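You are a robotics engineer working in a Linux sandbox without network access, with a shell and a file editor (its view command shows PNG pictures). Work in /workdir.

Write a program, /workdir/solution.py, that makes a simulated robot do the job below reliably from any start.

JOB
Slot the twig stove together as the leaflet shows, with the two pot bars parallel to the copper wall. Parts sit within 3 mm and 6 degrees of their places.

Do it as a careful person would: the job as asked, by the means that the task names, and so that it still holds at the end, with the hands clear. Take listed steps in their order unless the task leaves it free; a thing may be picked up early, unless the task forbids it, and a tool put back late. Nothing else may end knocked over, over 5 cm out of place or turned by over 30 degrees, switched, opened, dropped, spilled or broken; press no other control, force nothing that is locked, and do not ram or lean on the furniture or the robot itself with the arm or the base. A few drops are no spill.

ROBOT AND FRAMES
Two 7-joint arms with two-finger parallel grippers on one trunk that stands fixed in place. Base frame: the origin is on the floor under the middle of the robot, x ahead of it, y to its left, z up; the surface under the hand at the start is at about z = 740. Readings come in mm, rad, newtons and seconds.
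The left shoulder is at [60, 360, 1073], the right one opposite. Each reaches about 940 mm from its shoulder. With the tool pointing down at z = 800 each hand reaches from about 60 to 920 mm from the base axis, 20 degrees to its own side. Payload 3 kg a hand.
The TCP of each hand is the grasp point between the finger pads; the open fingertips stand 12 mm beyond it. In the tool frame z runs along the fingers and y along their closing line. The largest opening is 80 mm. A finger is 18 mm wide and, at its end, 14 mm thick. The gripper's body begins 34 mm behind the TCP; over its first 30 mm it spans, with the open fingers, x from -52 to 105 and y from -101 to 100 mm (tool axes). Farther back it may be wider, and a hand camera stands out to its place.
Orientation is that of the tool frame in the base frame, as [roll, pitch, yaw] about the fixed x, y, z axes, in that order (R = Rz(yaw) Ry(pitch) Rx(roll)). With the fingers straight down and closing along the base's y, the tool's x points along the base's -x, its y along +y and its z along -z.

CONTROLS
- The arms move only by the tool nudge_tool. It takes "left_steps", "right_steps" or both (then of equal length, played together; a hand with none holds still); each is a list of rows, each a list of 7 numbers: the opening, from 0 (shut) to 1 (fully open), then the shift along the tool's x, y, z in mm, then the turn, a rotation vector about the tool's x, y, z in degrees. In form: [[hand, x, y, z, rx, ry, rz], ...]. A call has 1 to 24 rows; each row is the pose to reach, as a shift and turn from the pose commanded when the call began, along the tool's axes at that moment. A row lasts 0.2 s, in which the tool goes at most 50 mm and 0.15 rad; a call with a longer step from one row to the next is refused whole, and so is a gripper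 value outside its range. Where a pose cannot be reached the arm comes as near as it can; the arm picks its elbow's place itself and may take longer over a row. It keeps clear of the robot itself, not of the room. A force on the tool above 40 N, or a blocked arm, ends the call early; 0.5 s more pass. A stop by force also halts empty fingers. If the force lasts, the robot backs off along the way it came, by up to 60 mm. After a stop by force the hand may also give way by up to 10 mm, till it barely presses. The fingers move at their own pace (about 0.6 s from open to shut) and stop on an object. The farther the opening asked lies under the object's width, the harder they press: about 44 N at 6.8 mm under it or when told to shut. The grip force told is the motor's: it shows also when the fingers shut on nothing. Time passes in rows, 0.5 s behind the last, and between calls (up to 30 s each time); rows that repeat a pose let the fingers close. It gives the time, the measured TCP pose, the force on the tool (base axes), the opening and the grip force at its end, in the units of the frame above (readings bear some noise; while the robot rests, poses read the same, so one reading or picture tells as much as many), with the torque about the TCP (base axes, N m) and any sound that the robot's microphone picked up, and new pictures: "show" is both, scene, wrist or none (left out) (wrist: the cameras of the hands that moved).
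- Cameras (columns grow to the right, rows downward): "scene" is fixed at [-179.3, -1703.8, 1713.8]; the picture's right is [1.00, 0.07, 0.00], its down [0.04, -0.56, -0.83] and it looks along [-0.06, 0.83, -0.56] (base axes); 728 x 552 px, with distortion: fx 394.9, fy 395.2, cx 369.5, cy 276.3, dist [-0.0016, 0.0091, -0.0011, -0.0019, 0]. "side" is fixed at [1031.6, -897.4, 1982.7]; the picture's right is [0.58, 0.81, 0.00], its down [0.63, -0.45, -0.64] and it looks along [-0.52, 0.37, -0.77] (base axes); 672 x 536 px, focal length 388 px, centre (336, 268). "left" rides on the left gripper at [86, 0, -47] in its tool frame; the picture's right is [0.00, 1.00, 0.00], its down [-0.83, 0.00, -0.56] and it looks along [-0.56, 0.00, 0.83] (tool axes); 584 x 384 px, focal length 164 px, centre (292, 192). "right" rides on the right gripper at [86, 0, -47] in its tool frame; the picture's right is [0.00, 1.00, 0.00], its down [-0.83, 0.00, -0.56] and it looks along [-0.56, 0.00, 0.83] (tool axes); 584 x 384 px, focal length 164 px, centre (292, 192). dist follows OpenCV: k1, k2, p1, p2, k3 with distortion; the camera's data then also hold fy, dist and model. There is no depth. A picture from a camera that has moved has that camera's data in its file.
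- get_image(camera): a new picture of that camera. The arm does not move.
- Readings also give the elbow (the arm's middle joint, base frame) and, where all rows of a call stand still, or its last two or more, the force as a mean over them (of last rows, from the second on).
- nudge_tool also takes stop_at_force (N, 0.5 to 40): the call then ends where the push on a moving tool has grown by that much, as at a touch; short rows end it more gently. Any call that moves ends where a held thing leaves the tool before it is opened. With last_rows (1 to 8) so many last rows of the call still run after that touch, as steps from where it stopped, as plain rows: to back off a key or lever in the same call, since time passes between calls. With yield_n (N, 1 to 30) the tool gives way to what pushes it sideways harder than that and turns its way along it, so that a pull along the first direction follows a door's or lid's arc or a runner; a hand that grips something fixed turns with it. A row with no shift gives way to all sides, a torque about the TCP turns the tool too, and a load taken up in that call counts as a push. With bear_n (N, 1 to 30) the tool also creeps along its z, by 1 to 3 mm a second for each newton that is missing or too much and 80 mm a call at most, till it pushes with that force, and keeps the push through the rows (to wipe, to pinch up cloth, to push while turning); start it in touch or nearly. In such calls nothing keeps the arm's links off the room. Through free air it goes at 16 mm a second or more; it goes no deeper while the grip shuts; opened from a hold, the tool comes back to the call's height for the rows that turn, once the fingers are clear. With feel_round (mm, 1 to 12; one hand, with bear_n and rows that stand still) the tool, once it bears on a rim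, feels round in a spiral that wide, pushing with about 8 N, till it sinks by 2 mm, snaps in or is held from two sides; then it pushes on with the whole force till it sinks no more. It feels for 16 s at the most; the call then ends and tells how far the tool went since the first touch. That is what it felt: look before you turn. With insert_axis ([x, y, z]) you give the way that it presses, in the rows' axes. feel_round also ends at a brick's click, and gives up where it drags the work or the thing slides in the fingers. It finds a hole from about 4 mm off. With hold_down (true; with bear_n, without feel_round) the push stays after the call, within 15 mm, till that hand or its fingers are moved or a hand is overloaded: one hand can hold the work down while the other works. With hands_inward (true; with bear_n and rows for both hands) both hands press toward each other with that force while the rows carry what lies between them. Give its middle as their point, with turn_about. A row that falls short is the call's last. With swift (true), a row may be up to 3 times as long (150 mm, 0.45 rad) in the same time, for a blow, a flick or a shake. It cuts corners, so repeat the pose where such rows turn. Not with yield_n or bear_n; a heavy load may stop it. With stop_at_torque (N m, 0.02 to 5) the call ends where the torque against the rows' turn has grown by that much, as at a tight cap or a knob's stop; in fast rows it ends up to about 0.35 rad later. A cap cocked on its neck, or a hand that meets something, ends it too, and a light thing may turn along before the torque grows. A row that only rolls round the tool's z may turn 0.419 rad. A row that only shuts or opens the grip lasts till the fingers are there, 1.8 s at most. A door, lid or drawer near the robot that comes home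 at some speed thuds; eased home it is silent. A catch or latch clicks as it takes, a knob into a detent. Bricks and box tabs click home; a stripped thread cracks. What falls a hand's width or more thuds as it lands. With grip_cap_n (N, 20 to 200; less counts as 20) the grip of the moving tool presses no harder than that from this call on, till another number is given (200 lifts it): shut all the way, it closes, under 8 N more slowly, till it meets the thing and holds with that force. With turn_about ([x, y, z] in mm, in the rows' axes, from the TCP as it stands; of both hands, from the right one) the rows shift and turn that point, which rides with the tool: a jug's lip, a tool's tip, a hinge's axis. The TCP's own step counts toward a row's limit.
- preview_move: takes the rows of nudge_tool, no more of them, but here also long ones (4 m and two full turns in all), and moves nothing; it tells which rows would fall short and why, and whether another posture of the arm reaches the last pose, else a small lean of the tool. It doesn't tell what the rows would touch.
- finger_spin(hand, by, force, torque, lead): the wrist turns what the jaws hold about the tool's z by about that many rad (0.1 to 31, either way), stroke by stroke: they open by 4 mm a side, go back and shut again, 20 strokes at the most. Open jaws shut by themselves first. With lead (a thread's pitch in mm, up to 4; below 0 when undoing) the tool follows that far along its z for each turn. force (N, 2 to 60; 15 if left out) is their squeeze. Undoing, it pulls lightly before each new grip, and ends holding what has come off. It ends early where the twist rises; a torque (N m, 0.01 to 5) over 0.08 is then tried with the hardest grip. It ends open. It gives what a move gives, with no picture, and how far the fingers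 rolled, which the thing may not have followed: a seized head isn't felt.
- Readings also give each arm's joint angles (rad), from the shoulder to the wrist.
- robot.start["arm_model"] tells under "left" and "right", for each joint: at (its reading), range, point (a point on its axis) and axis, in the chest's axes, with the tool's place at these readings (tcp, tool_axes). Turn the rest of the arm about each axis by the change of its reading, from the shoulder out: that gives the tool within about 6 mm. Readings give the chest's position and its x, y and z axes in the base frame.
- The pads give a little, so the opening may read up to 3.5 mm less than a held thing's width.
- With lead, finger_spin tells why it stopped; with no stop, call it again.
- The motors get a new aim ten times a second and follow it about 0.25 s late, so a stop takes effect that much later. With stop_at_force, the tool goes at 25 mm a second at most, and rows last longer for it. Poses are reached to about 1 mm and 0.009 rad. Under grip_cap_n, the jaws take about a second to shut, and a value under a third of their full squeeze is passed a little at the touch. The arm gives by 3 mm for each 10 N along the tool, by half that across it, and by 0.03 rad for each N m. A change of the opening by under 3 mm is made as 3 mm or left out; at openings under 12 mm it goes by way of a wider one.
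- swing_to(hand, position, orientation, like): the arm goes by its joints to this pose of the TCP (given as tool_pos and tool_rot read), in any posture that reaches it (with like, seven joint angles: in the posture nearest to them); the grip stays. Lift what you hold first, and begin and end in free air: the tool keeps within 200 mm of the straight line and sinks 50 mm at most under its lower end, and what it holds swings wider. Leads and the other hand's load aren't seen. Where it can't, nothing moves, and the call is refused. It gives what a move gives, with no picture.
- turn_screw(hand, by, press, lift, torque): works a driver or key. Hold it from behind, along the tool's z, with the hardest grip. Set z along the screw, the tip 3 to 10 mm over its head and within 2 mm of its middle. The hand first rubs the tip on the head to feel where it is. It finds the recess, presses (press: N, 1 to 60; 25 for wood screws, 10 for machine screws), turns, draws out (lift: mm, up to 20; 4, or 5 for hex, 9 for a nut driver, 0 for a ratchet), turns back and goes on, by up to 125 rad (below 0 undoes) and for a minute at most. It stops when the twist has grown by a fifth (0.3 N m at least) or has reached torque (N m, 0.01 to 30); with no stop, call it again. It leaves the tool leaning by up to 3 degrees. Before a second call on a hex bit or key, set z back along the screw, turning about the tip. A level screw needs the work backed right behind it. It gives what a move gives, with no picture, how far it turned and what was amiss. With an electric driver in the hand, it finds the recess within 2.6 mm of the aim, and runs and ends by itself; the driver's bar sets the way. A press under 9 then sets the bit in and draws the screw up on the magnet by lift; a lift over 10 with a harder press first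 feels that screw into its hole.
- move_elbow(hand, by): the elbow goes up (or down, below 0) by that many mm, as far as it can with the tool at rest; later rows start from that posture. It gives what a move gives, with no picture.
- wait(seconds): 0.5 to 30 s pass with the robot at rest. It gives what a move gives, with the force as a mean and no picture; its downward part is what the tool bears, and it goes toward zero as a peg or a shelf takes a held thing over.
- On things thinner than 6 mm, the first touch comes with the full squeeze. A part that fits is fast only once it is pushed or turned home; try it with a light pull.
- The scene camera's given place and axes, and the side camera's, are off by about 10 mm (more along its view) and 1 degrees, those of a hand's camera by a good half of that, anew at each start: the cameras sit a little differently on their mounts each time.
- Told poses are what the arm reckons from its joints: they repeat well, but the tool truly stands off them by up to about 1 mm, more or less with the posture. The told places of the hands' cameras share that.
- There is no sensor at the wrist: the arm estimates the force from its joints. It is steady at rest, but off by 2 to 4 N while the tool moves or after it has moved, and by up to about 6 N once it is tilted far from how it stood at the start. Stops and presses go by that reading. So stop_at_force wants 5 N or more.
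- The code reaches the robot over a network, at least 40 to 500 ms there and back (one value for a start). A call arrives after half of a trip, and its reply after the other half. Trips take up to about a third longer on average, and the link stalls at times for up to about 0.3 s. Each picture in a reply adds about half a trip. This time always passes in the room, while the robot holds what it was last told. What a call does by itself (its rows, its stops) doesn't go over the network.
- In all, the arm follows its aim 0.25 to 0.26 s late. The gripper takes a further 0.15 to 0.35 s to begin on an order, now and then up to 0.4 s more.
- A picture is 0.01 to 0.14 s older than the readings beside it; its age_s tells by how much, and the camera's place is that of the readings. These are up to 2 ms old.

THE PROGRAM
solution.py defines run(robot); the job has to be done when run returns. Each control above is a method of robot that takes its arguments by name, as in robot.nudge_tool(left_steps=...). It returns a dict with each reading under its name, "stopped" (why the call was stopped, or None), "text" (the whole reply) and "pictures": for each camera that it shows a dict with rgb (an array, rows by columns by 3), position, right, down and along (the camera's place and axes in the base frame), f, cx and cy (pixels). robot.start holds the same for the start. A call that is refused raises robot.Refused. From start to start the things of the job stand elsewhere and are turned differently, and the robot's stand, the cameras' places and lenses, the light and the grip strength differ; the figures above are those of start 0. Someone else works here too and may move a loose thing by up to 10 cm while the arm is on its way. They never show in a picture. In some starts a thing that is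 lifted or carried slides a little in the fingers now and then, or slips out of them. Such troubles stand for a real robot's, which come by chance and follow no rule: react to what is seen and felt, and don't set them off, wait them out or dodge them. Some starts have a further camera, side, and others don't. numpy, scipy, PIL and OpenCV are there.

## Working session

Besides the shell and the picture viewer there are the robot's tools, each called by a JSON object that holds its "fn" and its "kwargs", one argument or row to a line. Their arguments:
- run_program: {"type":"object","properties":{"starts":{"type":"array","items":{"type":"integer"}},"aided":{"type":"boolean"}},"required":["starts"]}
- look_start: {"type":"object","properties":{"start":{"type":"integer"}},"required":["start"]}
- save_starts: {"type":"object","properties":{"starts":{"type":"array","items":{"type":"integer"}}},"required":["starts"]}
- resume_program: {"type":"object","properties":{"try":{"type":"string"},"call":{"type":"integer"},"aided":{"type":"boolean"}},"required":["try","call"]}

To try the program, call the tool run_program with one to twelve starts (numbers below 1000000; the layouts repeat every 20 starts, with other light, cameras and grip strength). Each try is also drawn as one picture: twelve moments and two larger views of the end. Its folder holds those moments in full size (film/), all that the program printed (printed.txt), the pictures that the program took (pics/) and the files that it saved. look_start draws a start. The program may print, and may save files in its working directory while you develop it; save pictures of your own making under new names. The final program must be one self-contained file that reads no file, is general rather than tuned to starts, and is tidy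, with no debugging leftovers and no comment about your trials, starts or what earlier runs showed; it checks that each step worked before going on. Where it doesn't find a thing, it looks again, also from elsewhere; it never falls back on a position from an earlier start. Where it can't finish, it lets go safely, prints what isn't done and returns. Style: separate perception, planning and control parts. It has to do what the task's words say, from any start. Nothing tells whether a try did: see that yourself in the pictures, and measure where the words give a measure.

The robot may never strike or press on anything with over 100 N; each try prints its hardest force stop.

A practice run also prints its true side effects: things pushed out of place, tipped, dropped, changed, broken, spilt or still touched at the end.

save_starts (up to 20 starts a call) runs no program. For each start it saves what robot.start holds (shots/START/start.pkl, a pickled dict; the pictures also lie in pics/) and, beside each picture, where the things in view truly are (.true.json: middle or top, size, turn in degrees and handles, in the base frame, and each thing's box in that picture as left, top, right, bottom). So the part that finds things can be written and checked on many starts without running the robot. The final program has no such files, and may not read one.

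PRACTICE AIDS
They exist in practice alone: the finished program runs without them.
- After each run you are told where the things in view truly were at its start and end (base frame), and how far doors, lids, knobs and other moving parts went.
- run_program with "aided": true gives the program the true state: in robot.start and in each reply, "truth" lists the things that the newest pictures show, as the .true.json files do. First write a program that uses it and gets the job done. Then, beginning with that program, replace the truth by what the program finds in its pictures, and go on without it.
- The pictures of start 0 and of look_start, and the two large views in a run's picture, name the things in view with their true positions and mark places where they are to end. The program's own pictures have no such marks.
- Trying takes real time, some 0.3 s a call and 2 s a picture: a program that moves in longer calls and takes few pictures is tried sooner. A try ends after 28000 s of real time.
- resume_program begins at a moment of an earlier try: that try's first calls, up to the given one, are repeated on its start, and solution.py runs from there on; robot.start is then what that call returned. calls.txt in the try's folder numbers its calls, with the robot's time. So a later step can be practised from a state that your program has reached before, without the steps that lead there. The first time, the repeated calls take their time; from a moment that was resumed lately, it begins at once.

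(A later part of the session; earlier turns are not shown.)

```bash
cd /workdir; cat src/50_plan.py
```

```text
# =============================================================================
# Planning: what the arms can reach, and the ways between poses
# =============================================================================

POINTING_DOWN = np.diag([-1.0, 1.0, -1.0])
UPPER_ARM, FOREARM, FOREARM_KINK = 326.6, 392.8, 12.1
WRIST_BACK, WRIST_ASIDE = 207.0, 88.0    # from the TCP to the wrist's middle
FULL_STRETCH = 716.0
ROLL_MIDDLE = {"left": -45, "right": 45}
ROLL_RANGE = 150
HEADROOM = 22.0
FREE_PACE, CARRY_PACE = 40.0, 25.0    # mm a row


class Posture:
    """How an arm stands, elbow up, with its tool at a pose."""

    def __init__(self, side, tool):
        self.tool, axis = tool, tool[:3, 2]
        self.flange = tool[:3, 3] - WRIST_BACK * axis
        outward = square_to(self.flange - SHOULDERS[side], axis)
        self.wrist = self.flange - WRIST_ASIDE * outward
        line = self.wrist - SHOULDERS[side]
        self.stretch = np.linalg.norm(line)
        ahead, up = unit(line), square_to(Z, unit(line))
        dip = np.arccos(min(1, (self.stretch ** 2 + FOREARM ** 2 - UPPER_ARM ** 2) / (2 * self.stretch * FOREARM)))
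        self.elbow = self.wrist - FOREARM * (np.cos(dip) * ahead - np.sin(dip) * up)
        forearm = turn(np.cross(up, ahead) * FOREARM_KINK) @ unit(self.wrist - self.elbow)
        self.bend = np.linalg.norm(swing(forearm, axis)) * np.sign(forearm @ outward)
        zero = unit(square_to(forearm, axis) + outward)
        self.roll = wrap(np.degrees(np.arctan2(-zero @ tool[:3, 1], -zero @ tool[:3, 0])) - ROLL_MIDDLE[side])
        self.inward = -heading(line) * OUTWARD[side]
        self.lean = swing(-Z, axis)
        about = heading(line) + ROLL_MIDDLE[side] + self.roll
        self.yaw = about + wrap(heading(turn(-self.lean) @ -tool[:3, 0]) - about)

    @property
    def strain(self):
        """A cost that grows toward the arm's limits; infinite beyond them."""
        if not (270 < self.stretch < FULL_STRETCH and abs(self.roll) < ROLL_RANGE and 5 < self.bend < 150):
            return np.inf
        excess = self.stretch - 670, 400 - self.stretch, abs(self.roll) - 110, 30 - self.bend, self.inward - 35
        return np.maximum(excess, 0) @ (0.8, 0.1, 0.4, 1.5, 2)

    def solid(self, opening):
        middle = (self.elbow + self.wrist) / 2
        return (hand_solid(opening).at(self.tool) + Boxes.beam(2 * self.wrist - self.flange, self.flange, 50)
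                + Boxes.beam(middle, self.wrist, 65) + Boxes.beam(self.elbow, middle, 90))


def pointing(place, yaw, pitch=0):
    """A tool pose: fingers down, camera looking toward the heading, pitched up toward it."""
    return compose(place, turn(Z * yaw) @ turn(-Y * pitch) @ POINTING_DOWN)


def drawn_in(side, tool):
    """The pose, moved toward the shoulder as far as is needed to bring it into reach."""
    back = unit((SHOULDERS[side] - tool[:3, 3]) * (1, 1, 0))
    return shifted(tool, 1.1 * back * max(0, Posture(side, tool).stretch - FULL_STRETCH + 1))


def leg(side, a, b, pace):
    """Poses from a to b, a row apart, turning the way round that the wrist allows."""
    first, last = Posture(side, a), Posture(side, b)
    yaw, lean = last.yaw - first.yaw, last.lean - first.lean
    if distance(a, b)[1] < 20:
        yaw = wrap(yaw)
    rows = int(max(distance(a, b)[0] / pace, np.hypot(yaw, np.linalg.norm(lean)) / 7)) + 1
    return [compose(a[:3, 3] + share * (b[:3, 3] - a[:3, 3]),
                    turn(first.lean + share * lean) @ turn(Z * (first.yaw + share * yaw)) @ POINTING_DOWN)
            for share in np.arange(1, rows + 1) / rows]


def arc(hinge, a, b, point, rows=20):
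    """Poses from a to b that lead a point of the tool round the hinge's x axis."""
    first, last = (complex(*apply(inverse(hinge) @ tool, point)[1:]) for tool in (a, b))
    turning = turn_vector(b[:3, :3] @ a[:3, :3].T)
    shares = np.arange(1, rows + 1) / rows
    return [compose(apply(hinge, (0, spot.real, spot.imag)), turn(share * turning) @ a[:3, :3]) @ pose(-point)
            for share, spot in zip(shares, first * (last / first) ** shares)]


def route(side, start, goal, load, ceiling):
    """Up, across above everything, and down.  The load is what the hand carries, in the tool's frame, or None.

    An empty hand points straight down while it turns far, since turning it aslant swings the elbow out.
    """
    moving, pace = hand_solid(FULL_OPENING) + (load or Boxes()), CARRY_PACE if load else FREE_PACE

    def raised(tool):
        return drawn_in(side, shifted(tool, Z * max(0, ceiling - moving.at(tool).lowest())))

    first, last = Posture(side, raised(start)), Posture(side, raised(goal))
    stops = [first.tool, last.tool]
    if not load and abs(first.roll - last.roll) > 30:
        third = (last.tool[:3, 3] - first.tool[:3, 3]) / 3
        stops[1:1] = pointing(first.tool[:3, 3] + third, first.yaw), pointing(last.tool[:3, 3] - third, last.yaw)
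    across = [raised(tool) for a, b in zip(stops, stops[1:]) for tool in leg(side, a, b, pace)]
    rise, fall = leg(side, start, stops[0], pace), leg(side, across[-1], goal, pace)
    return rise + rise[-1:] + across + across[-1:] + fall


def passes(side, path, other_arm):
    return all(Posture(side, tool).solid(None).gap(other_arm) > 25 for tool in path)


# =============================================================================
# Planning: grips, and places to look from
# =============================================================================

@dataclass(eq=False)
class Grip:
    pose: np.ndarray    # the tool's, in the part's frame
    width: float
    cost: float

    def opening(self, play):
        return min(FULL_OPENING, self.width + 2 * play)


def grips_at(place, width, tilts, yaw=0, cost=0, rise=0):
    """Grips from above, tilted about the closing line.  Rise keeps a tilted finger's corner as high."""
    return [Grip(pointing(place + Z * rise * abs(tilt) / 90, yaw, tilt), width, cost + abs(tilt)) for tilt in tilts]


def side_grips(place, width, tilts, yaw):
    """Grips on a part that lies on its side; the place is given as it lies."""
    return [Grip(pose(vector=-ON_ITS_SIDE) @ grip.pose, width, grip.cost)
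            for turned in (yaw, yaw + 180) for grip in grips_at(place, width, tilts, turned)]


TILTS = range(-40, 41, 10)
WALL_GRIPS = grips_at((0, 0, WALL_HEIGHT - 9), 2, TILTS)
GRIPS = {
    PAN: [grip for s in SIGNS for grip in grips_at((-PITCH, s * PITCH, 28), 22.4, (0, 15, 30), rise=9)],
    BASKET: grips_at((0, 0, 24), 72, TILTS),
    POST: grips_at((0, 0, 88), 16, range(-60, 61, 10)),
    VENTED_WALL: WALL_GRIPS,
    COPPER_WALL: WALL_GRIPS,
    FRAME: [grip for yaw in (0, 90) for s in SIGNS
            for grip in grips_at(turn(Z * yaw) @ (0, s * 41.25, 17.5), 2.5, TILTS, yaw, rise=9)],
    BAR: [grip for x in (0, -20, 20) for grip in grips_at((x, 0, 26.5), 4, TILTS, cost=abs(x), rise=6)],
}
SIDE_GRIPS = {
    POST: [grip for z in (18, 36, 54) for grip in side_grips((0, -z, 7), 16, TILTS[::2], 90)],
    BAR: [grip for x in (-47, -30, 30, 47) for grip in side_grips((x, -11, 10), 20.4 + 3 * (abs(x) > 35), [0], 0)],
}
PICK_PLAY, RELEASE_PLAY = 9.0, 5.0    # between an open finger and the part
LOOK_HEIGHT = 45.0     # of the open hand over its grip, and
HOVER_HEIGHT = 22.0    # of a carried part over its seat's mouth, when they are measured
MEETING_APPROACH = 140.0
TIPPING_OPENING = 60.0


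class Tipping(NamedTuple):
    """How one finger pushes a fallen wall against a holder, and then leads its free edge up."""
    pad: np.ndarray        # where the finger meets the edge, in the tool's frame
    behind: np.ndarray     # the tool's pose before the push
    beyond: np.ndarray     # and where the push is aimed


@dataclass(eq=False)
class Transfer:
    """How one hand takes a part to its seat."""
    side: str
    part: Part
    seat: Seat
    grip: Grip
    source: np.ndarray    # the part's pose, of those that look alike
    target: np.ndarray    # its pose when seated, in the pan's frame
    lean: np.ndarray      # how the fingers tip it in its slot, where it stands too far away otherwise
    relay: "Transfer" = None    # how the other hand takes it over, where this one cannot seat it
    tipping: Tipping = None     # how a fallen wall is first stood up at the source

    @property
    def grasp(self):
        return leaning(self.source, self.lean) @ self.grip.pose


class Planner:
    def __init__(self, scene):
        self.scene = scene

    def obstacles(self, without=None):
        return self.scene.solids(without) + SURROUNDINGS.at(self.scene.board)

    def route(self, side, start, goal, carried=None):
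        load = carried and carried.part.shape.solid.at(inverse(carried.grip.pose))
        return route(side, start, goal, load, self.scene.solids(carried and carried.part).highest() + HEADROOM)

    def rest_pose(self, side, back=0):
        """Over the near side of the board's own end, out of the other arm's way."""
        return pointing((520 - back, self.scene.board[1, 3] + 400 * OUTWARD[side], 1020 + back), 0)

    def resting_arm(self, side):
        return Posture(side, self.rest_pose(side)).solid(None).grown(25)

    def hover_pose(self, transfer):
        seated = self.scene.pan @ transfer.target @ transfer.grip.pose
        return shifted(seated, Z * (transfer.seat.depth + HOVER_HEIGHT))

    def survey_poses(self, side, lap):
        """Looks at the hand's own half of the board, turned and tilted enough to calibrate its camera."""
        if self.scene.board is None:
            return [pointing((480 + 60 * lap, 180 * OUTWARD[side], 1150), 0, 10)]
        looks = ((-60, 190, 230, -30, 25), (-30, 190, 190, -100, 0), (-30, 230, 190, 45, 0), (-90, 180, 230, -60, -12))
        return [drawn_in(side, self.scene.board @ pointing((x - 40 * lap, OUTWARD[side] * y, z + 30 * lap),
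                                                           OUTWARD[side] * (yaw - 15 * lap), pitch))
                for x, y, z, yaw, pitch in looks]

    @staticmethod
    def best_hold(side, shape, place, grip, lift, play, obstacles):
        """The cheapest of a part's alike poses for this grip, and its cost."""
        rated = []
        for alike in (place @ turned for turned in shape.alike):
            tool = alike @ grip.pose
            if tool[2, 2] < 0.1:
                low, high = Posture(side, tool), Posture(side, shifted(tool, Z * lift))
                rated.append((max(low.strain, high.strain) + 0.03 * abs(low.yaw), alike, low))
        best = np.inf, None
        for cost, alike, posture in sorted(rated, key=lambda item: item[0]):
            if cost >= best[0]:
                break
            body_gap = posture.solid(None).gap(obstacles, 15)
            finger_gap = fingers(grip.opening(play)).at(posture.tool).gap(obstacles, 4)
            if body_gap > 2 and finger_gap > -1:
                best = min(best, (cost + 15 - body_gap + 3 * (4 - finger_gap), alike), key=lambda item: item[0])
        return best

    def placings(self, side, seat, pan, obstacles):
        """The grips with which a hand can seat a part: the cost, the grip and the part's pose on the pan."""
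        for grip in GRIPS[seat.shape]:
            cost, target = self.best_hold(side, seat.shape, pan @ seat.pose, grip, seat.depth + HEADROOM,
                                          RELEASE_PLAY, obstacles)
            if cost < np.inf:
                yield cost + grip.cost, grip, inverse(pan) @ target

    def transfers(self, seat, places, pan, tip):
        """The ways to bring one of the parts, each from its place, to the seat; with their merits."""
        for side in SIDES:
            around = {part: self.obstacles(part) + self.resting_arm(OTHER[side]) for part in places}
            placings = self.placings(side, seat, pan, next(iter(around.values())))
            for (placing, grip, target), (part, place) in itertools.product(placings, places.items()):
                lean = tip * place[:3, 0] * np.sign((place[:3, 3] - SHOULDERS[side]) @ place[:3, 1])
                picking, source = self.best_hold(side, part.shape, leaning(place, lean), grip, 50, PICK_PLAY,
                                                 around[part])
                crossing = max(0, (pan[1, 3] - place[1, 3]) * OUTWARD[side])
                if picking < np.inf:
                    yield (-(picking + placing + 0.15 * crossing),
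                           Transfer(side, part, seat, grip, leaning(source, -lean), target, lean))

    def relays(self, first, placings):
        """The ways for the other hand to take a part over in mid-air, each with its merit."""
        side = OTHER[first.side]
        middle = pose(self.scene.board[:3, 3] * (1, 0.5, 1) + (-80, 0, 280))
        for tilt, yaw in itertools.product((30, 45), range(0, 360, 30)):
            meeting = middle @ pose(vector=X * tilt * OUTWARD[first.side]) @ pose(vector=Z * yaw)
            giving = Posture(first.side, meeting @ first.grip.pose)
            giver = giving.solid(first.grip.width)
            for placing, grip, target in placings if giving.strain < np.inf else ():
                taking = Posture(side, meeting @ grip.pose)
                gap = taking.solid(grip.opening(PICK_PLAY)).gap(giver, 30)
                if taking.strain < np.inf and gap > 8:
                    slant = (giving.lean @ giving.lean + taking.lean @ taking.lean) / 100
                    yield (2 * gap - placing - giving.strain - taking.strain - slant,
                           Transfer(side, first.part, first.seat, grip, meeting, target, 0 * X))

    def handovers(self, seat, part):
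        """The ways to lift a fallen part with one hand and seat it with the other, each with its merit."""
        for side in SIDES:
            around = self.obstacles(part)
            placings = list(self.placings(OTHER[side], seat, self.scene.pan, around + self.resting_arm(side)))
            for grip in SIDE_GRIPS.get(part.shape, ()):
                picking, source = self.best_hold(side, part.shape, part.pose, grip, 50, PICK_PLAY,
                                                 around + self.resting_arm(OTHER[side]))
                first = Transfer(side, part, seat, grip, source, None, 0 * X)
                for merit, relay in self.relays(first, placings) if picking < np.inf else ():
                    yield merit - picking - grip.cost, replace(first, relay=relay)

    def stands(self, wall):
        """Upright poses against the holders' sides, abreast of a fallen wall; their y points away from the holder."""
        for (kinds, place), yaw in itertools.product(HOLDERS, (0, 180)):
            holder = self.scene.board @ place @ pose(vector=Z * yaw)
            if kinds is WALLS and wall.shape in WALLS and abs(holder[:3, 0] @ wall.pose[:3, 0]) > 0.85:
                yield holder @ pose((np.clip(apply(inverse(holder), wall.middle)[0], -40, 40), 8.5, 0))

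    def tippings(self, seat, wall, stand, edge):
        """The ways to stand a wall up and seat it, each with its merit.  The edge is given in the stand's frame."""
        obstacles = self.obstacles(wall)
        spots = (0, edge[1] + 12, max(1, edge[2] - 3)), (0, WALL_HEIGHT - 10, 19 if edge[2] > 8 else 1)
        for merit, transfer in self.transfers(seat, {wall: stand}, self.scene.pan, 0):
            slanted = leaning(transfer.grasp, -12 * stand[:3, 0])[:3, :3]
            pad = Y * np.sign(slanted[:, 1] @ stand[:3, 1]) * TIPPING_OPENING / 2 + Z * PAD_END
            tipping = Tipping(pad, *(compose(apply(stand, spot), slanted) @ pose(-pad) for spot in spots))
            posture = Posture(transfer.side, tipping.behind)
            if posture.strain < np.inf and posture.solid(TIPPING_OPENING).gap(obstacles) > 1.5:
                yield merit - posture.strain, replace(transfer, tipping=tipping)

    def rescues(self, seat, part):
        """The ways to bring a fallen part to the seat, each with its merit."""
        yield from self.handovers(seat, part)
        for stand in self.stands(part):
            foot, edge = sorted(apply(inverse(stand) @ part.pose, (0 * Z, WALL_HEIGHT * Z)), key=Y.dot)
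            if (6 if foot[2] > 8 else -4) < foot[1] < 25 and abs(edge[0]) < 25:
                yield from self.tippings(seat, part, stand, edge)

    def clearings(self, seat, part):
        """Shifts after which a fallen part could be taken: a wall's to a holder's side, any other's into the open."""
        for stand in self.stands(part):
            if any(self.tippings(seat, part, stand, (0, WALL_HEIGHT, 20))):
                points = apply(inverse(stand) @ part.pose, part.shape.points)
                yield stand[:3, :3] @ (-points[:, 0].mean(), 4 - points[:, 1].min(), 0)
        rest = self.scene.solids(part) + self.scene.stove.solid.at(self.scene.pan).grown(30)
        for shift in lattice(75, 15) if part.shape in SIDE_GRIPS else ():
            if part.shape.solid.at(shifted(part.pose, shift)).gap(rest) > 30:
                yield shift

    def drags(self, seat, part):
        """The ways to slide a fallen part clear under shut fingers: the hand, the tool's pose and the shift."""
        rest, obstacles = self.scene.solids(part), self.obstacles(part)
        upward = max(part.pose[:3, :3].T, key=lambda axis: abs(axis[2]))
        for shift in sorted(self.clearings(seat, part), key=np.linalg.norm):
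            way = shift + Z * max(0, -shift @ upward / upward[2])
            lane = [part.shape.solid.at(shifted(part.pose, share * way)) for share in np.linspace(0.1, 1, 10)]
            if (np.linalg.norm(shift) < 110 and sum(lane, Boxes()).gap(rest) > -3
                    and np.all(abs(apply(inverse(self.scene.board), part.middle + shift)[:2]) < BOARD_HALF)):
                rated = []
                for side, yaw in itertools.product(SIDES, range(0, 360, 30)):
                    tool = pointing(part.middle + Z * FINGERTIP, heading(shift) + yaw)
                    postures = [Posture(side, shifted(tool, by)) for by in (0, shift, Z * LOOK_HEIGHT)]
                    strain = max(posture.strain for posture in postures)
                    if strain < np.inf and all(posture.solid(0).gap(obstacles) > 0 for posture in postures):
                        rated.append((-strain - 0.1 * abs(postures[0].roll), (side, tool, shift)))
                yield from best_first(rated)

    def transfer(self, seat, parts, pan):
        """The easiest way to bring one of the parts to the seat; None if no hand can."""
        for tip in (0, 3, 5, 7) if seat.shape in WALLS else (0,):
            for best in best_first(self.transfers(seat, {part: part.pose for part in parts}, pan, tip)):
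                return best
        return None

    def next_transfer(self, seats):
        """The transfer to the first of the seats that can be filled, of a fallen part if any; or None."""
        parts = self.scene.parts_for(seats[0])
        rescued = (best for part in parts if part.fallen for seat in seats
                   for best in best_first(self.rescues(seat, part)))
        direct = (self.transfer(seat, parts, self.scene.pan) for seat in seats)
        return next(filter(None, itertools.chain(rescued, direct)), None)

    def shortfall(self, seats):
        """How much nearer the stove has to stand for the hands to reach all these seats."""
        for nearer in range(0, 46, 5):
            pan = shifted(self.scene.pan, -X * nearer)
            if all(self.transfer(seat, self.scene.parts_for(seat), pan) for seat in seats if seat.pose[0, 3] > 0):
                return nearer
        return 0

    def stove_grips(self, nearer):
        """The ways to draw the pan nearer, best first: the hand, the grip and the tool's pose."""
        obstacles, rated = self.obstacles(), []
        for side, grip in itertools.product(SIDES, GRIPS[PAN]):
            cost, pan = self.best_hold(side, PAN, self.scene.pan, grip, 50, RELEASE_PLAY,
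                                       obstacles + self.scene.loose_solids().at(pose(X * nearer)))
            if cost < np.inf:
                rated.append((-cost - grip.cost, (side, grip, pan @ grip.pose)))
        return best_first(rated)

    def viewpoint(self, transfer):
        """Where the open hand looks at a part before it grips: over it, and a little beside a thin plate."""
        over = shifted(transfer.grasp, Z * LOOK_HEIGHT)
        inward = over[:3, 1] * np.sign((SHOULDERS[transfer.side] - over[:3, 3]) @ over[:3, 1])
        for aside in (25, -25) if transfer.part.shape in (*WALLS, BAR) else ():
            posture = Posture(transfer.side, shifted(over, aside * inward))
            if posture.strain < np.inf and posture.solid(FULL_OPENING).gap(self.obstacles()) > 10:
                return posture.tool
        return over

    def lookouts(self, side, point, line, near, least):
        """Poses from which a hand's camera sees a point, best first: close by, and looking along a line.

        The length of the line is how much farther away it is worth going for that.
        """
        obstacles = self.obstacles() + self.resting_arm(OTHER[side])
        bearing, rated = heading(point - SHOULDERS[side]), []
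        height = max(point[2] + 90, self.scene.board[2, 3] + 195)
        for yaw, away, higher in itertools.product(bearing + np.arange(-75, 76, 15), range(least, 391, 30), (0, 60)):
            way = turn(Z * yaw) @ X
            tool = pointing((*(point - away * way)[:2], height + higher), yaw, 15) @ pose(-CAMERA_MOUNT[:3, 3])
            posture = Posture(side, tool)
            if posture.strain < np.inf and posture.solid(FULL_OPENING).gap(obstacles) > 20:
                rated.append((-away - 2 * higher + abs(way @ line) - 3 * posture.strain
                              - 0.1 * distance(tool, near)[0], tool))
        return best_first(rated)

    def lookout(self, transfer, here, working_arm):
        """Where the free hand sees the part over its seat from the side, without being in the way; or None."""
        side, free, hover = transfer.side, OTHER[transfer.side], self.hover_pose(transfer)
        work = self.route(side, transfer.grasp, hover, transfer)
        work += leg(side, hover, shifted(hover, -Z * (transfer.seat.depth + HOVER_HEIGHT)), 30)
        middle = apply(hover @ inverse(transfer.grip.pose), transfer.part.shape.points.mean(0))
        return next((tool for tool in self.lookouts(free, middle, 150 * hover[:3, 1], here, 210)
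                     if passes(side, work[::-1], Posture(free, tool).solid(FULL_OPENING))
                     and passes(free, self.route(free, here, tool), working_arm)), None)

    def round_tour(self, side, point):
        """Poses from which a hand's camera sees a point from three sides."""
        lines = [turn(Z * (heading(point - SHOULDERS[side]) + yaw)) @ X * 700 for yaw in (-60, 0, 60)]
        stops = [tool for line in lines for tool in self.lookouts(side, point, line, pose(point), 90)[:1]]
        return stops or [self.rest_pose(side)]
```

```bash
cd /workdir; cat src/60_control.py src/70_job.py; cat dev/build.sh dev/tail.py dev/exp11.py
```

```text
# =============================================================================
# Control
# =============================================================================

ROWS_PER_CALL = 23


class Setback(Exception):
    """A step did not go as planned; it may be tried again."""


class Arms:
    """Moves the arms along poses in the base frame, and keeps the last readings."""

    def __init__(self, robot):
        self.robot = robot
        self.readings = robot.start
        self.openings = dict.fromkeys(SIDES, FULL_OPENING)
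        self.pressing = {}    # the commanded pose of a hand that something holds back

    def tool(self, side):
        rotation = Rotation.from_euler("xyz", self.readings[f"{side}_tool_rot"]).as_matrix()
        return compose(self.readings[f"{side}_tool_pos"], rotation)

    def width(self, side):
        return self.readings[f"{side}_width"]

    def holds(self, side, width):
        return self.openings[side] < width and max(0.6, width - 3.5) < self.width(side) < width + 2.5

    def solid(self, side):
        return Posture(side, self.tool(side)).solid(self.width(side))

    def picture(self, side):
        return self.robot.get_image(camera=side)["pictures"][side]

    def call(self, control, **arguments):
        try:
            self.readings = control(**arguments)
        except self.robot.Refused as refusal:
            raise Setback(f"a move was refused ({refusal})") from refusal

    def send(self, paths, **options):
        """One call with a row for each pose.  Tells whether it ended at the touch that was asked for."""
        steps = {}
        for side, path in paths.items():
            origin = inverse(self.pressing.pop(side, self.tool(side)))
            steps[f"{side}_steps"] = [[self.openings[side] / FULL_OPENING, *as_six(origin @ tool).tolist()]
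                                      for tool in path]
        self.call(self.robot.nudge_tool, **steps, **options)
        stopped = self.readings["stopped"]
        if stopped and "as was asked" not in stopped:
            raise Setback(stopped)
        return bool(stopped)

    def follow(self, paths):
        """Moves one hand, or both together, through free air."""
        rows = max(map(len, paths.values()))
        for first in range(0, rows, ROWS_PER_CALL):
            numbers = [*range(first, min(rows, first + ROWS_PER_CALL))]
            numbers += numbers[-1:]
            piece = {side: [path[min(k, len(path) - 1)] for k in numbers] for side, path in paths.items()}
            self.send(piece)
            for side, path in piece.items():
                if np.any(np.greater(distance(self.tool(side), path[-1]), (9, 1.5))):
                    raise Setback(f"the {side} arm fell short of its aim")

    def step_to(self, side, goal):
        self.follow({side: leg(side, self.tool(side), goal, 15)})

    def feel_to(self, side, goal, force):
        """Moves slowly and stops at a touch.  Tells whether there was one."""
        touched = self.send({side: leg(side, self.tool(side), goal, 10)}, stop_at_force=force)
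        if not touched and distance(self.tool(side), goal)[0] > 1.8:
            self.pressing[side] = goal
        return touched

    def wipe_to(self, side, goal, force):
        """Moves along while pressing down, and lifts off at the end."""
        self.send({side: leg(side, self.tool(side), goal, 5)}, bear_n=force)
        self.send({side: [shifted(self.tool(side), Z * 25)] * 2})

    def set_opening(self, side, opening):
        self.openings[side] = float(opening)
        self.send({side: [self.tool(side)] * 3})

    def raise_elbow(self, side):
        """Brings an elbow that has drifted sideways back up, so that the arm keeps to its own room."""
        for _ in range(3):
            if np.linalg.norm(self.readings[f"{side}_elbow"] - Posture(side, self.tool(side)).elbow) > 45:
                self.call(self.robot.move_elbow, hand=side, by=80)


# =============================================================================
# The job
# =============================================================================

SPARE_TRIES = 8                        # for each of the leaflet's steps
TOUCH, PUSH, SNAG = 7.0, 13.0, 20.0    # newtons


class Job:
    def __init__(self, robot):
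        self.arms = Arms(robot)
        self.scene = Scene()
        self.planner = Planner(self.scene)
        self.steps = leaflet_steps()
        self.seats = [seat for step in self.steps for seat in step]
        self.carried = None    # the transfer whose part is in the fingers
        self.in_hand = None    # that part's pose in the tool's frame
        self.astray = None     # a part that has to be seen again before the work goes on

    # ---- moving

    def load_of(self, side):
        return self.carried if self.carried and self.carried.side == side else None

    def move(self, side, path):
        if not self.load_of(side):
            self.arms.raise_elbow(side)
        self.arms.follow({side: path})

    def path_to(self, side, goal):
        return self.planner.route(side, self.arms.tool(side), goal, self.load_of(side))

    def withdraw(self, side, back=0):
        self.move(side, self.path_to(side, self.planner.rest_pose(side, back)))

    def travel(self, side, goal):
        """Takes a hand, with what it carries, to a pose; the other arm makes way if it has to."""
        path, other = self.path_to(side, goal), OTHER[side]
        for back in (0, 120):
            if not passes(side, path, self.arms.solid(other)):
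                self.withdraw(other, back)
        if not passes(side, path, self.arms.solid(other)):
            raise Setback("the arms are in each other's way")
        self.move(side, path)

    def post_lookout(self, transfer):
        """Puts the free hand where its camera will see the part over its seat from the side."""
        other = OTHER[transfer.side]
        if not transfer.relay:
            lookout = self.planner.lookout(transfer, self.arms.tool(other), self.arms.solid(transfer.side))
            if lookout is not None:
                self.travel(other, lookout)

    # ---- looking

    def take_views(self, sides=SIDES):
        hands = sum((hand_solid(self.arms.width(side)).at(self.arms.tool(side)) for side in SIDES), Boxes())
        return [View(self.arms.picture(side), self.arms.tool(side), self.arms.width(side), self.scene.mounts[side],
                     hands) for side in sides]

    def look(self, side):
        """A view from this hand and one from the other, their poses corrected by the board and the stove."""
        if self.carried:
            self.carried.part.pose = self.arms.tool(self.carried.side) @ self.in_hand
        views = self.take_views((side, OTHER[side]))
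        if not self.scene.take_bearings(views):
            self.scene.find_stove(self.look_round(self.scene.pan))
            raise Setback("the stove is not seen where it was")
        return views

    def look_round(self, place):
        """Views of a place on the board from several sides."""
        spot = self.scene.on_board(place)[:3, 3]
        side = min((side for side in SIDES if not self.load_of(side)),
                   key=lambda side: np.linalg.norm(SHOULDERS[side] - spot))
        self.withdraw(OTHER[side])
        views = []
        for stop in self.planner.round_tour(side, spot):
            self.travel(side, stop)
            views += self.take_views([side])
            self.scene.take_bearings(views[-1:])
        return views

    def survey(self):
        for lap in range(4):
            self.scene.mounts = Scene().mounts
            views = self.take_views()
            for view in views:
                spot_mount(view)
            self.scene.board = spot_board(views)
            for goals in zip(*(self.planner.survey_poses(side, lap) for side in SIDES)):
                self.arms.follow({side: leg(side, self.arms.tool(side), goal, FREE_PACE)
                                  for side, goal in zip(SIDES, goals)})
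                views += self.take_views()
            if self.scene.board is not None and self.scene.survey(views):
                return
        raise Setback("the kit was not found")

    def seek(self, part, seats):
        """Looks for a part, first round where it was and then all over the board."""
        views = self.look_round(part.pose)
        if not self.scene.find(views, part, seats, search_area(self.scene.board, part.pose)):
            for s in SIGNS:
                views += self.look_round(self.scene.board @ pose(s * 200 * Y))
            if not self.scene.find(views, part, seats, search_area(self.scene.board)):
                raise Setback(f"a {part.shape.name} is nowhere to be seen")

    # ---- gripping

    def reach(self, side, tool, opening, back=Z):
        self.arms.openings[side] = opening
        self.arms.step_to(side, shifted(tool, back * (LOOK_HEIGHT - 5)))
        if self.arms.feel_to(side, tool, TOUCH + 2) and distance(self.arms.tool(side), tool)[0] > 2.5:
            raise Setback("the fingers met something on their way down")

    def shut(self, side, grip):
        self.arms.set_opening(side, 0)
        if not self.arms.holds(side, grip.width):
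            raise Setback("the fingers missed their grip")

    def tip_up(self, transfer, view):
        side, tipping, tool = transfer.side, transfer.tipping, view.as_told(transfer.grasp)
        self.reach(side, view.as_told(tipping.behind), TIPPING_OPENING)
        if not self.arms.feel_to(side, view.as_told(tipping.beyond), TOUCH):
            raise Setback("the fallen wall did not come up against the holder")
        path = arc(view.as_told(transfer.source), self.arms.tool(side), shifted(tool, Z * 5), tipping.pad)
        if self.arms.send({side: path + [tool]}, stop_at_force=SNAG + TOUCH):
            raise Setback("the fallen wall is caught")

    def drag(self, part, side, tool, shift):
        """Presses the shut fingers on a fallen part and slides it along."""
        self.travel(side, shifted(tool, Z * LOOK_HEIGHT))
        views = self.look(side)
        if self.scene.confirm(views, part):
            self.arms.set_opening(side, 0)
            if self.arms.feel_to(side, shifted(views[0].as_told(tool), -Z * 6), TOUCH):
                self.arms.wipe_to(side, shifted(self.arms.tool(side), shift), TOUCH)
            self.let_go(side)

    def grasp(self, transfer, view, back=Z):
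        """Grips a part where the hand's view has just shown it."""
        side, part = transfer.side, transfer.part
        if transfer.tipping:
            self.tip_up(transfer, view)
        else:
            source = part.shape.nearest_alike(part.pose, transfer.source)
            if distance(source, transfer.source)[1] > 30:
                raise Setback(f"the {part.shape.name} lies another way round")
            transfer.source = source
            opening = transfer.grip.opening(PICK_PLAY + np.linalg.norm(transfer.lean))
            self.reach(side, view.as_told(transfer.grasp), opening, back)
        self.shut(side, transfer.grip)
        along_pads = as_six(inverse(self.arms.tool(side)) @ view.as_told(transfer.grasp)) * (1, 0, 1, 0, 1, 0)
        self.carried, self.in_hand, self.astray = transfer, as_pose(along_pads) @ inverse(transfer.grip.pose), None

    def let_go(self, side, back=Z):
        """Opens the fingers a little, draws them back, and opens them wide."""
        if self.load_of(side):
            self.astray, self.carried = self.carried.part, None
            self.astray.pose = self.arms.tool(side) @ self.in_hand
        if self.arms.openings[side] == 0:
            self.arms.set_opening(side, min(FULL_OPENING, max(13, self.arms.width(side) + 2 * RELEASE_PLAY)))
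        self.arms.step_to(side, drawn_in(side, shifted(self.arms.tool(side), back * LOOK_HEIGHT)))
        self.arms.openings[side] = FULL_OPENING
        self.arms.step_to(side, drawn_in(side, shifted(self.arms.tool(side), back * 20)))

    def free_empty_hands(self):
        for side in SIDES:
            holding = self.load_of(side) and self.arms.holds(side, self.carried.grip.width)
            if self.arms.openings[side] < FULL_OPENING and not holding:
                self.let_go(side)

    # ---- one part

    def pick_up(self, transfer):
        side, part = transfer.side, transfer.part
        self.travel(side, self.planner.viewpoint(transfer))
        self.post_lookout(transfer)
        views = self.look(side)
        self.astray = part
        if not self.scene.confirm(views, part, STILL_THERE.get(part.shape, MISSING)):
            raise Setback(f"the {part.shape.name} is not seen where it was")
        self.grasp(transfer, views[0])
        if self.arms.feel_to(side, shifted(self.arms.tool(side), Z * 18), SNAG):
            self.let_go(side)
            raise Setback(f"the {part.shape.name} is caught")

    def hand_over(self, transfer):
        giver, relay = transfer.side, transfer.relay
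        back = -relay.grasp[:3, 2]
        self.withdraw(relay.side)
        self.travel(giver, relay.source @ transfer.grip.pose)
        self.move(relay.side, self.path_to(relay.side, shifted(relay.grasp, back * MEETING_APPROACH)))
        self.arms.step_to(relay.side, shifted(relay.grasp, back * LOOK_HEIGHT))
        self.grasp(relay, self.measure(transfer, True)[1], back)
        self.let_go(giver, -self.arms.tool(giver)[:3, 2])
        self.arms.step_to(giver, self.arms.tool(giver) @ pose(-Z * MEETING_APPROACH / 2))

    def measure(self, transfer, knocked):
        """Finds out how the part sits in the fingers.  Gives the views that showed it."""
        if not self.arms.holds(transfer.side, transfer.grip.width):
            raise Setback(f"the {transfer.part.shape.name} slipped out")
        views = self.look(transfer.side)
        tool = views[0].tool.pose
        transfer.part.pose = tool @ self.in_hand
        self.scene.measure_held(views, transfer.part, tool, knocked)
        self.in_hand = inverse(tool) @ transfer.part.pose
        return views

    def aim(self, transfer, knocked):
        """The tool's pose at which the held part, as it is seen now, would be seated."""
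        view = self.measure(transfer, knocked)[0]
        return view.as_told(self.scene.pan @ transfer.target @ inverse(self.in_hand))

    def line_up(self, transfer, knocked):
        """Brings the held part over its seat's mouth, measuring again after a large correction."""
        side = transfer.side
        for height in (16, 12, 8):
            seated = self.aim(transfer, knocked)
            goal = shifted(seated, Z * (transfer.seat.depth + height))
            miss = np.hypot(*((goal - self.arms.tool(side)) @ self.in_hand[:, 3])[:2])
            if miss > 12:
                self.travel(side, goal)
            else:
                self.arms.feel_to(side, goal, TOUCH)
            if miss < 2:
                break
        return seated

    def put_in(self, transfer):
        """Lowers the held part into its seat; where it catches, lifts it and tries a little to one side."""
        side, seat = transfer.side, transfer.seat
        self.travel(side, self.planner.hover_pose(transfer))
        for attempt, aside in enumerate((0, 0, 2, -2)):
            seated = self.line_up(transfer, bool(attempt or transfer.tipping))
            seated = shifted(seated, aside * square_to(seated[:3, 0], Z))
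            self.arms.feel_to(side, shifted(seated, Z * (seat.depth + 3)), TOUCH)
            for force in (TOUCH, PUSH):
                self.arms.feel_to(side, shifted(seated, -Z * force / 2), force)
                short = self.arms.tool(side)[2, 3] - seated[2, 3]
                if short > seat.depth - 1.5 or short < 1.5:
                    break
            if short < seat.guided or self.arms.tool(side)[2, 3] - self.aim(transfer, True)[2, 3] < seat.guided:
                return
            lift = max(8, seat.depth + HOVER_HEIGHT - short)
            self.arms.feel_to(side, shifted(self.arms.tool(side), Z * lift), SNAG)
        self.put_back(transfer)
        raise Setback(f"the {transfer.part.shape.name} does not go in")

    def put_back(self, transfer):
        """Sets the held part down where it came from."""
        if transfer.part.shape.solid.at(transfer.source).gap(self.planner.obstacles(transfer.part)) > 10:
            raise Setback(f"the {transfer.part.shape.name} has no place to go back to")
        tool = transfer.grasp @ inverse(self.in_hand @ transfer.grip.pose)
        self.travel(transfer.side, shifted(tool, Z * 25))
        self.arms.feel_to(transfer.side, shifted(tool, -Z * 3), TOUCH)
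        self.let_go(transfer.side)

    def check(self, transfer, earlier):
        """Makes sure that the part sits in its seat, and that those in the earlier seats still do."""
        part = transfer.part
        part.pose = self.scene.pan @ transfer.target
        views = self.look(transfer.side)
        if not (self.scene.confirm(views, part) and self.scene.count_if_seated(part, [transfer.seat])):
            raise Setback(f"the {part.shape.name} is not seen in its place")
        self.astray = self.scene.dislodged(views, earlier)

    # ---- the whole stove

    def draw_stove_nearer(self):
        """Slides the pan toward the robot if the hands could not reach its far side."""
        nearer = self.planner.shortfall(self.scene.open_among(self.seats))
        for side, grip, tool in self.planner.stove_grips(nearer)[:1] if nearer else ():
            on_pan = inverse(self.scene.pan) @ tool
            self.travel(side, shifted(tool, Z * LOOK_HEIGHT))
            self.reach(side, self.look(side)[0].as_told(self.scene.pan @ on_pan), grip.opening(RELEASE_PLAY))
            self.shut(side, grip)
            start = self.arms.tool(side)
            self.arms.feel_to(side, shifted(start, -X * nearer), SNAG)
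            self.scene.pan = self.scene.on_board(self.arms.tool(side) @ inverse(start) @ self.scene.pan)
            self.let_go(side)
            self.look(side)

    def advance(self, step):
        """Fills one more seat of a step, going on from wherever a setback has left things."""
        seats = self.scene.open_among(step)
        self.free_empty_hands()
        if self.astray:
            self.seek(self.astray, seats)
            found, self.astray = self.astray, None
            if self.scene.count_if_seated(found, seats):
                return
        if self.carried:
            self.post_lookout(self.carried)
        else:
            if seats == step and step[0].shape is POST:
                self.draw_stove_nearer()
            transfer = self.planner.next_transfer(seats)
            if not transfer:
                self.astray = self.scene.parts_for(seats[0])[0]
                for drag in itertools.islice(self.planner.drags(seats[0], self.astray), 1):
                    self.drag(self.astray, *drag)
                raise Setback(f"no hand can bring a {step[0].shape.name} to its place")
            self.pick_up(transfer)
        if self.carried.relay:
            self.hand_over(self.carried)
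            self.post_lookout(self.carried)
        transfer = self.carried
        self.put_in(transfer)
        self.let_go(transfer.side)
        self.check(transfer, [seat for seat in step if seat not in seats])

    def carry_out(self, step):
        for _ in range(len(step) + SPARE_TRIES):
            try:
                self.advance(step)
            except Setback as setback:
                print(f"Setback: {setback}")
            if not self.scene.open_among(step):
                return
        raise Setback(f"a {step[0].shape.name} could not be put in")

    def assemble(self):
        self.survey()
        for step in self.steps:
            self.carry_out(step)
        self.scene.dislodged(self.look_round(self.scene.pan), self.seats)

    def clear_hands(self):
        with suppress(Setback):
            self.free_empty_hands()
            if self.carried:
                self.put_back(self.carried)
        for side in SIDES if self.scene.pan is not None else ():
            with suppress(Setback):
                if self.load_of(side):
                    self.arms.feel_to(side, shifted(self.arms.tool(side), -Z * 220), TOUCH)
                    self.let_go(side)
                self.withdraw(side)


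def run(robot):
    job = Job(robot)
    try:
        job.assemble()
    except Setback as setback:
        print(f"Giving up: {setback}")
    job.clear_hands()
    missing = [seat.shape.name for seat in job.scene.open_among(job.seats)]
    print(f"Not done; not in place: {', '.join(missing)}" if missing else "The stove is assembled.")
#!/bin/bash
cd /workdir; if [ "$1" = final ]; then cat src/[1-8]*.py > solution.py; else cat src/[1-8]*.py dev/tail.py $1 > solution.py; fi; python -c "import solution" && wc -l solution.py; rm -rf __pycache__


# ---------------------------------------------------------------- development tail
import pickle, time, traceback, functools
np.set_printoptions(precision=2, suppress=True, linewidth=220)
_L = {'job': None, 'n': 0, 'f': None}
def _log(*a):
    if _L['f'] is None: _L['f'] = open('log.txt', 'a')
    print('%6.1f' % _L['job'].arms.readings['time_s'], *a, file=_L['f'], flush=True)
def _wrap(owner, name, after=None, before=None):
    orig = globals()[name] if owner is None else getattr(owner, name)
    @functools.wraps(orig)
    def f(*a, **k):
        pre = before(*a, **k) if before else None
        t = time.process_time()
        try: r = orig(*a, **k)
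        except Setback as e:
            if not getattr(e, 'told', 0): e.told = 1; _log('SETBACK in', name, e)
            raise
        t = time.process_time() - t
        if t > 3: _log('   slow', name, round(t, 1))
        if after: after(r, pre, *a, **k)
        return r
    if owner is None: globals()[name] = f
    else: setattr(owner, name, f)
def _state(j):
    s = j.scene
    return dict(mounts={k: m.pose for k, m in s.mounts.items()}, board=s.board, pan=s.pan, loose=[(p.shape.name, p.pose) for p in s.loose],
                filled=[j.seats.index(x) for x in s.filled], openings=dict(j.arms.openings), in_hand=j.in_hand,
                astray=j.astray and s.loose.index(j.astray), carried=j.carried and (j.carried.side, s.loose.index(j.carried.part), j.carried.grip.pose))
_pics = {}
_truth = {}
def _picture(s, side):
    r = s.robot.get_image(camera=side); _pics[side] = r['pictures'][side]; _truth[side] = r.get('truth'); return _pics[side]
Arms.picture = _picture
def _views(r, p, j, *a):
    _L['n'] += 1; pickle.dump(dict(j.arms.readings, pictures=dict(_pics), truths=dict(_truth), state=_state(j)), open('v%03d.pkl' % _L['n'], 'wb')); _log('views', _L['n']); _pics.clear(); _truth.clear()
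_wrap(Job, 'take_views', _views)
def _adj(r, p, views, bodies, scenery, radii, cameras=True):
    _log('    fit', ' | '.join('%s %.2f/%d %s' % (b.shape.name, b.support, b.in_view, as_six(inverse(b.prior) @ b.pose) if b.doubt[0] > .01 else '') for b in bodies),
         *(['tools'] + ['%.1f/%.2f' % distance(v.tool.pose, v.tool.prior) for v in views] if cameras else []))
_wrap(None, 'adjust', _adj)
_wrap(None, 'notch_evidence', lambda r, *a: _log('    notch', round(r)))
_wrap(Scene, 'find', lambda r, p, s, v, part, *a: _log('FIND', part.shape.name, r, as_six(part.pose)))
_wrap(None, 'redness', lambda r, *a: _log('    redness %.2f' % r))
_wrap(Scene, 'dislodged', lambda r, *a: r and _log('DISLODGED', r.shape.name, as_six(r.pose)))
def _send(r, p, s, paths, **o):
    for side, path in paths.items():
        R = s.readings
        _log('  mv', side[0], len(path), o.get('stop_at_force', ''), 'TOUCH' if r else '', np.array(R[side + '_tool_pos']), 'err', s.tool(side)[:3, 3] - path[-1][:3, 3], '%.1f' % distance(s.tool(side), path[-1])[1],
             'w', R[side + '_width'], 'F', R[side + '_contact_force'], 'j', np.array(R[side + '_joint angles']), 'ey', round(R[side + '_elbow'][1]))
_wrap(Arms, 'send', _send)
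_wrap(Arms, 'follow')
_wrap(Arms, 'raise_elbow', lambda r, p, s, side: p != s.readings[side + '_joint angles'][2] and _log('  elbow', side, p, s.readings[side + '_joint angles'][2]), lambda s, side: s.readings[side + '_joint angles'][2])
_wrap(Planner, 'transfer', lambda r, p, s, seat, parts, pan: pan is s.scene.pan and _log('PLAN', seat.shape.name, r and (r.side, r.grip.cost, as_six(r.source), r.lean)))
_wrap(Planner, 'shortfall', lambda r, *a: _log('SHORTFALL', r))
_wrap(Scene, 'count_if_seated', lambda r, p, s, part, seats: _log('SEATED', r, part.shape.name, as_six(inverse(s.pan @ seats[0].pose) @ part.shape.nearest_alike(part.pose, s.pan @ seats[0].pose))))
_wrap(Job, 'survey', lambda r, p, j: _log('SURVEY', as_six(j.scene.board), as_six(j.scene.pan), *[as_six(inverse(CAMERA_MOUNT) @ m.pose) for m in j.scene.mounts.values()]))
for _n in ('pick_up', 'put_in', 'advance', 'seek', 'check', 'post_lookout', 'put_back', 'withdraw'): _wrap(Job, _n)
_wrap(Job, '__init__', lambda r, p, j, robot: _L.update(job=j))
_wrap(Job, 'aim', lambda r, p, j, t, k: _log('INHAND', t.part.shape.name, as_six(j.in_hand @ t.grip.pose), 'w', j.arms.width(t.side)))


_rng = []
_done = []
_KINDS = (*WALLS, BAR)
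_pick = Job.pick_up
def _pick_and_drop(job, t):
    _pick(job, t)
    A, side = job.arms, t.side
    if not _rng: _rng.append(np.random.default_rng(int(abs(A.robot.start['left_tool_pos'][0] * 1000))))
    r = _rng[0]
    if t.part.shape in _KINDS and t.part not in _done and not (t.relay or t.tipping):
        _done.append(t.part)
        tool = A.tool(side)
        goal = leaning(shifted(tool, Z * r.uniform(15, 70) + tool[:3, 1] * r.choice(SIGNS) * r.uniform(3, 6)), tool[:3, 0] * r.uniform(-4, 4))
        A.step_to(side, drawn_in(side, goal))
        A.set_opening(side, t.grip.width + 6)
        A.step_to(side, drawn_in(side, shifted(goal, 30 * Z))); A.set_opening(side, 0)
        _log('DROP', t.part.shape.name, 0, (A.tool(side) @ job.in_hand)[:3, 3])
        raise Setback('injected')
Job.pick_up = _pick_and_drop
def _assemble(job):
    job.survey()
    for step in job.steps:
        try: job.carry_out(step)
        except Setback as e:
            _log('SETBACK GAVE UP', e); job.free_empty_hands(); job.astray = None
            if job.carried: raise
Job.assemble = _assemble
_wrap(Job, 'drag', None, lambda j, part, side, tool, shift: _log('PLAN DRAG', part.shape.name, side, shift))
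_wrap(Job, 'tip_up', None, lambda j, t, v: _log('PLAN TIP', as_six(t.source)))
_wrap(Job, 'hand_over', None, lambda j, t: _log('PLAN RELAY'))
_wrap(Planner, 'next_transfer')
_print = print
def print(*a, **k):
    if k or not a[0].startswith('Setback'): _print(*a, **k)
SPARE_TRIES = 9
```

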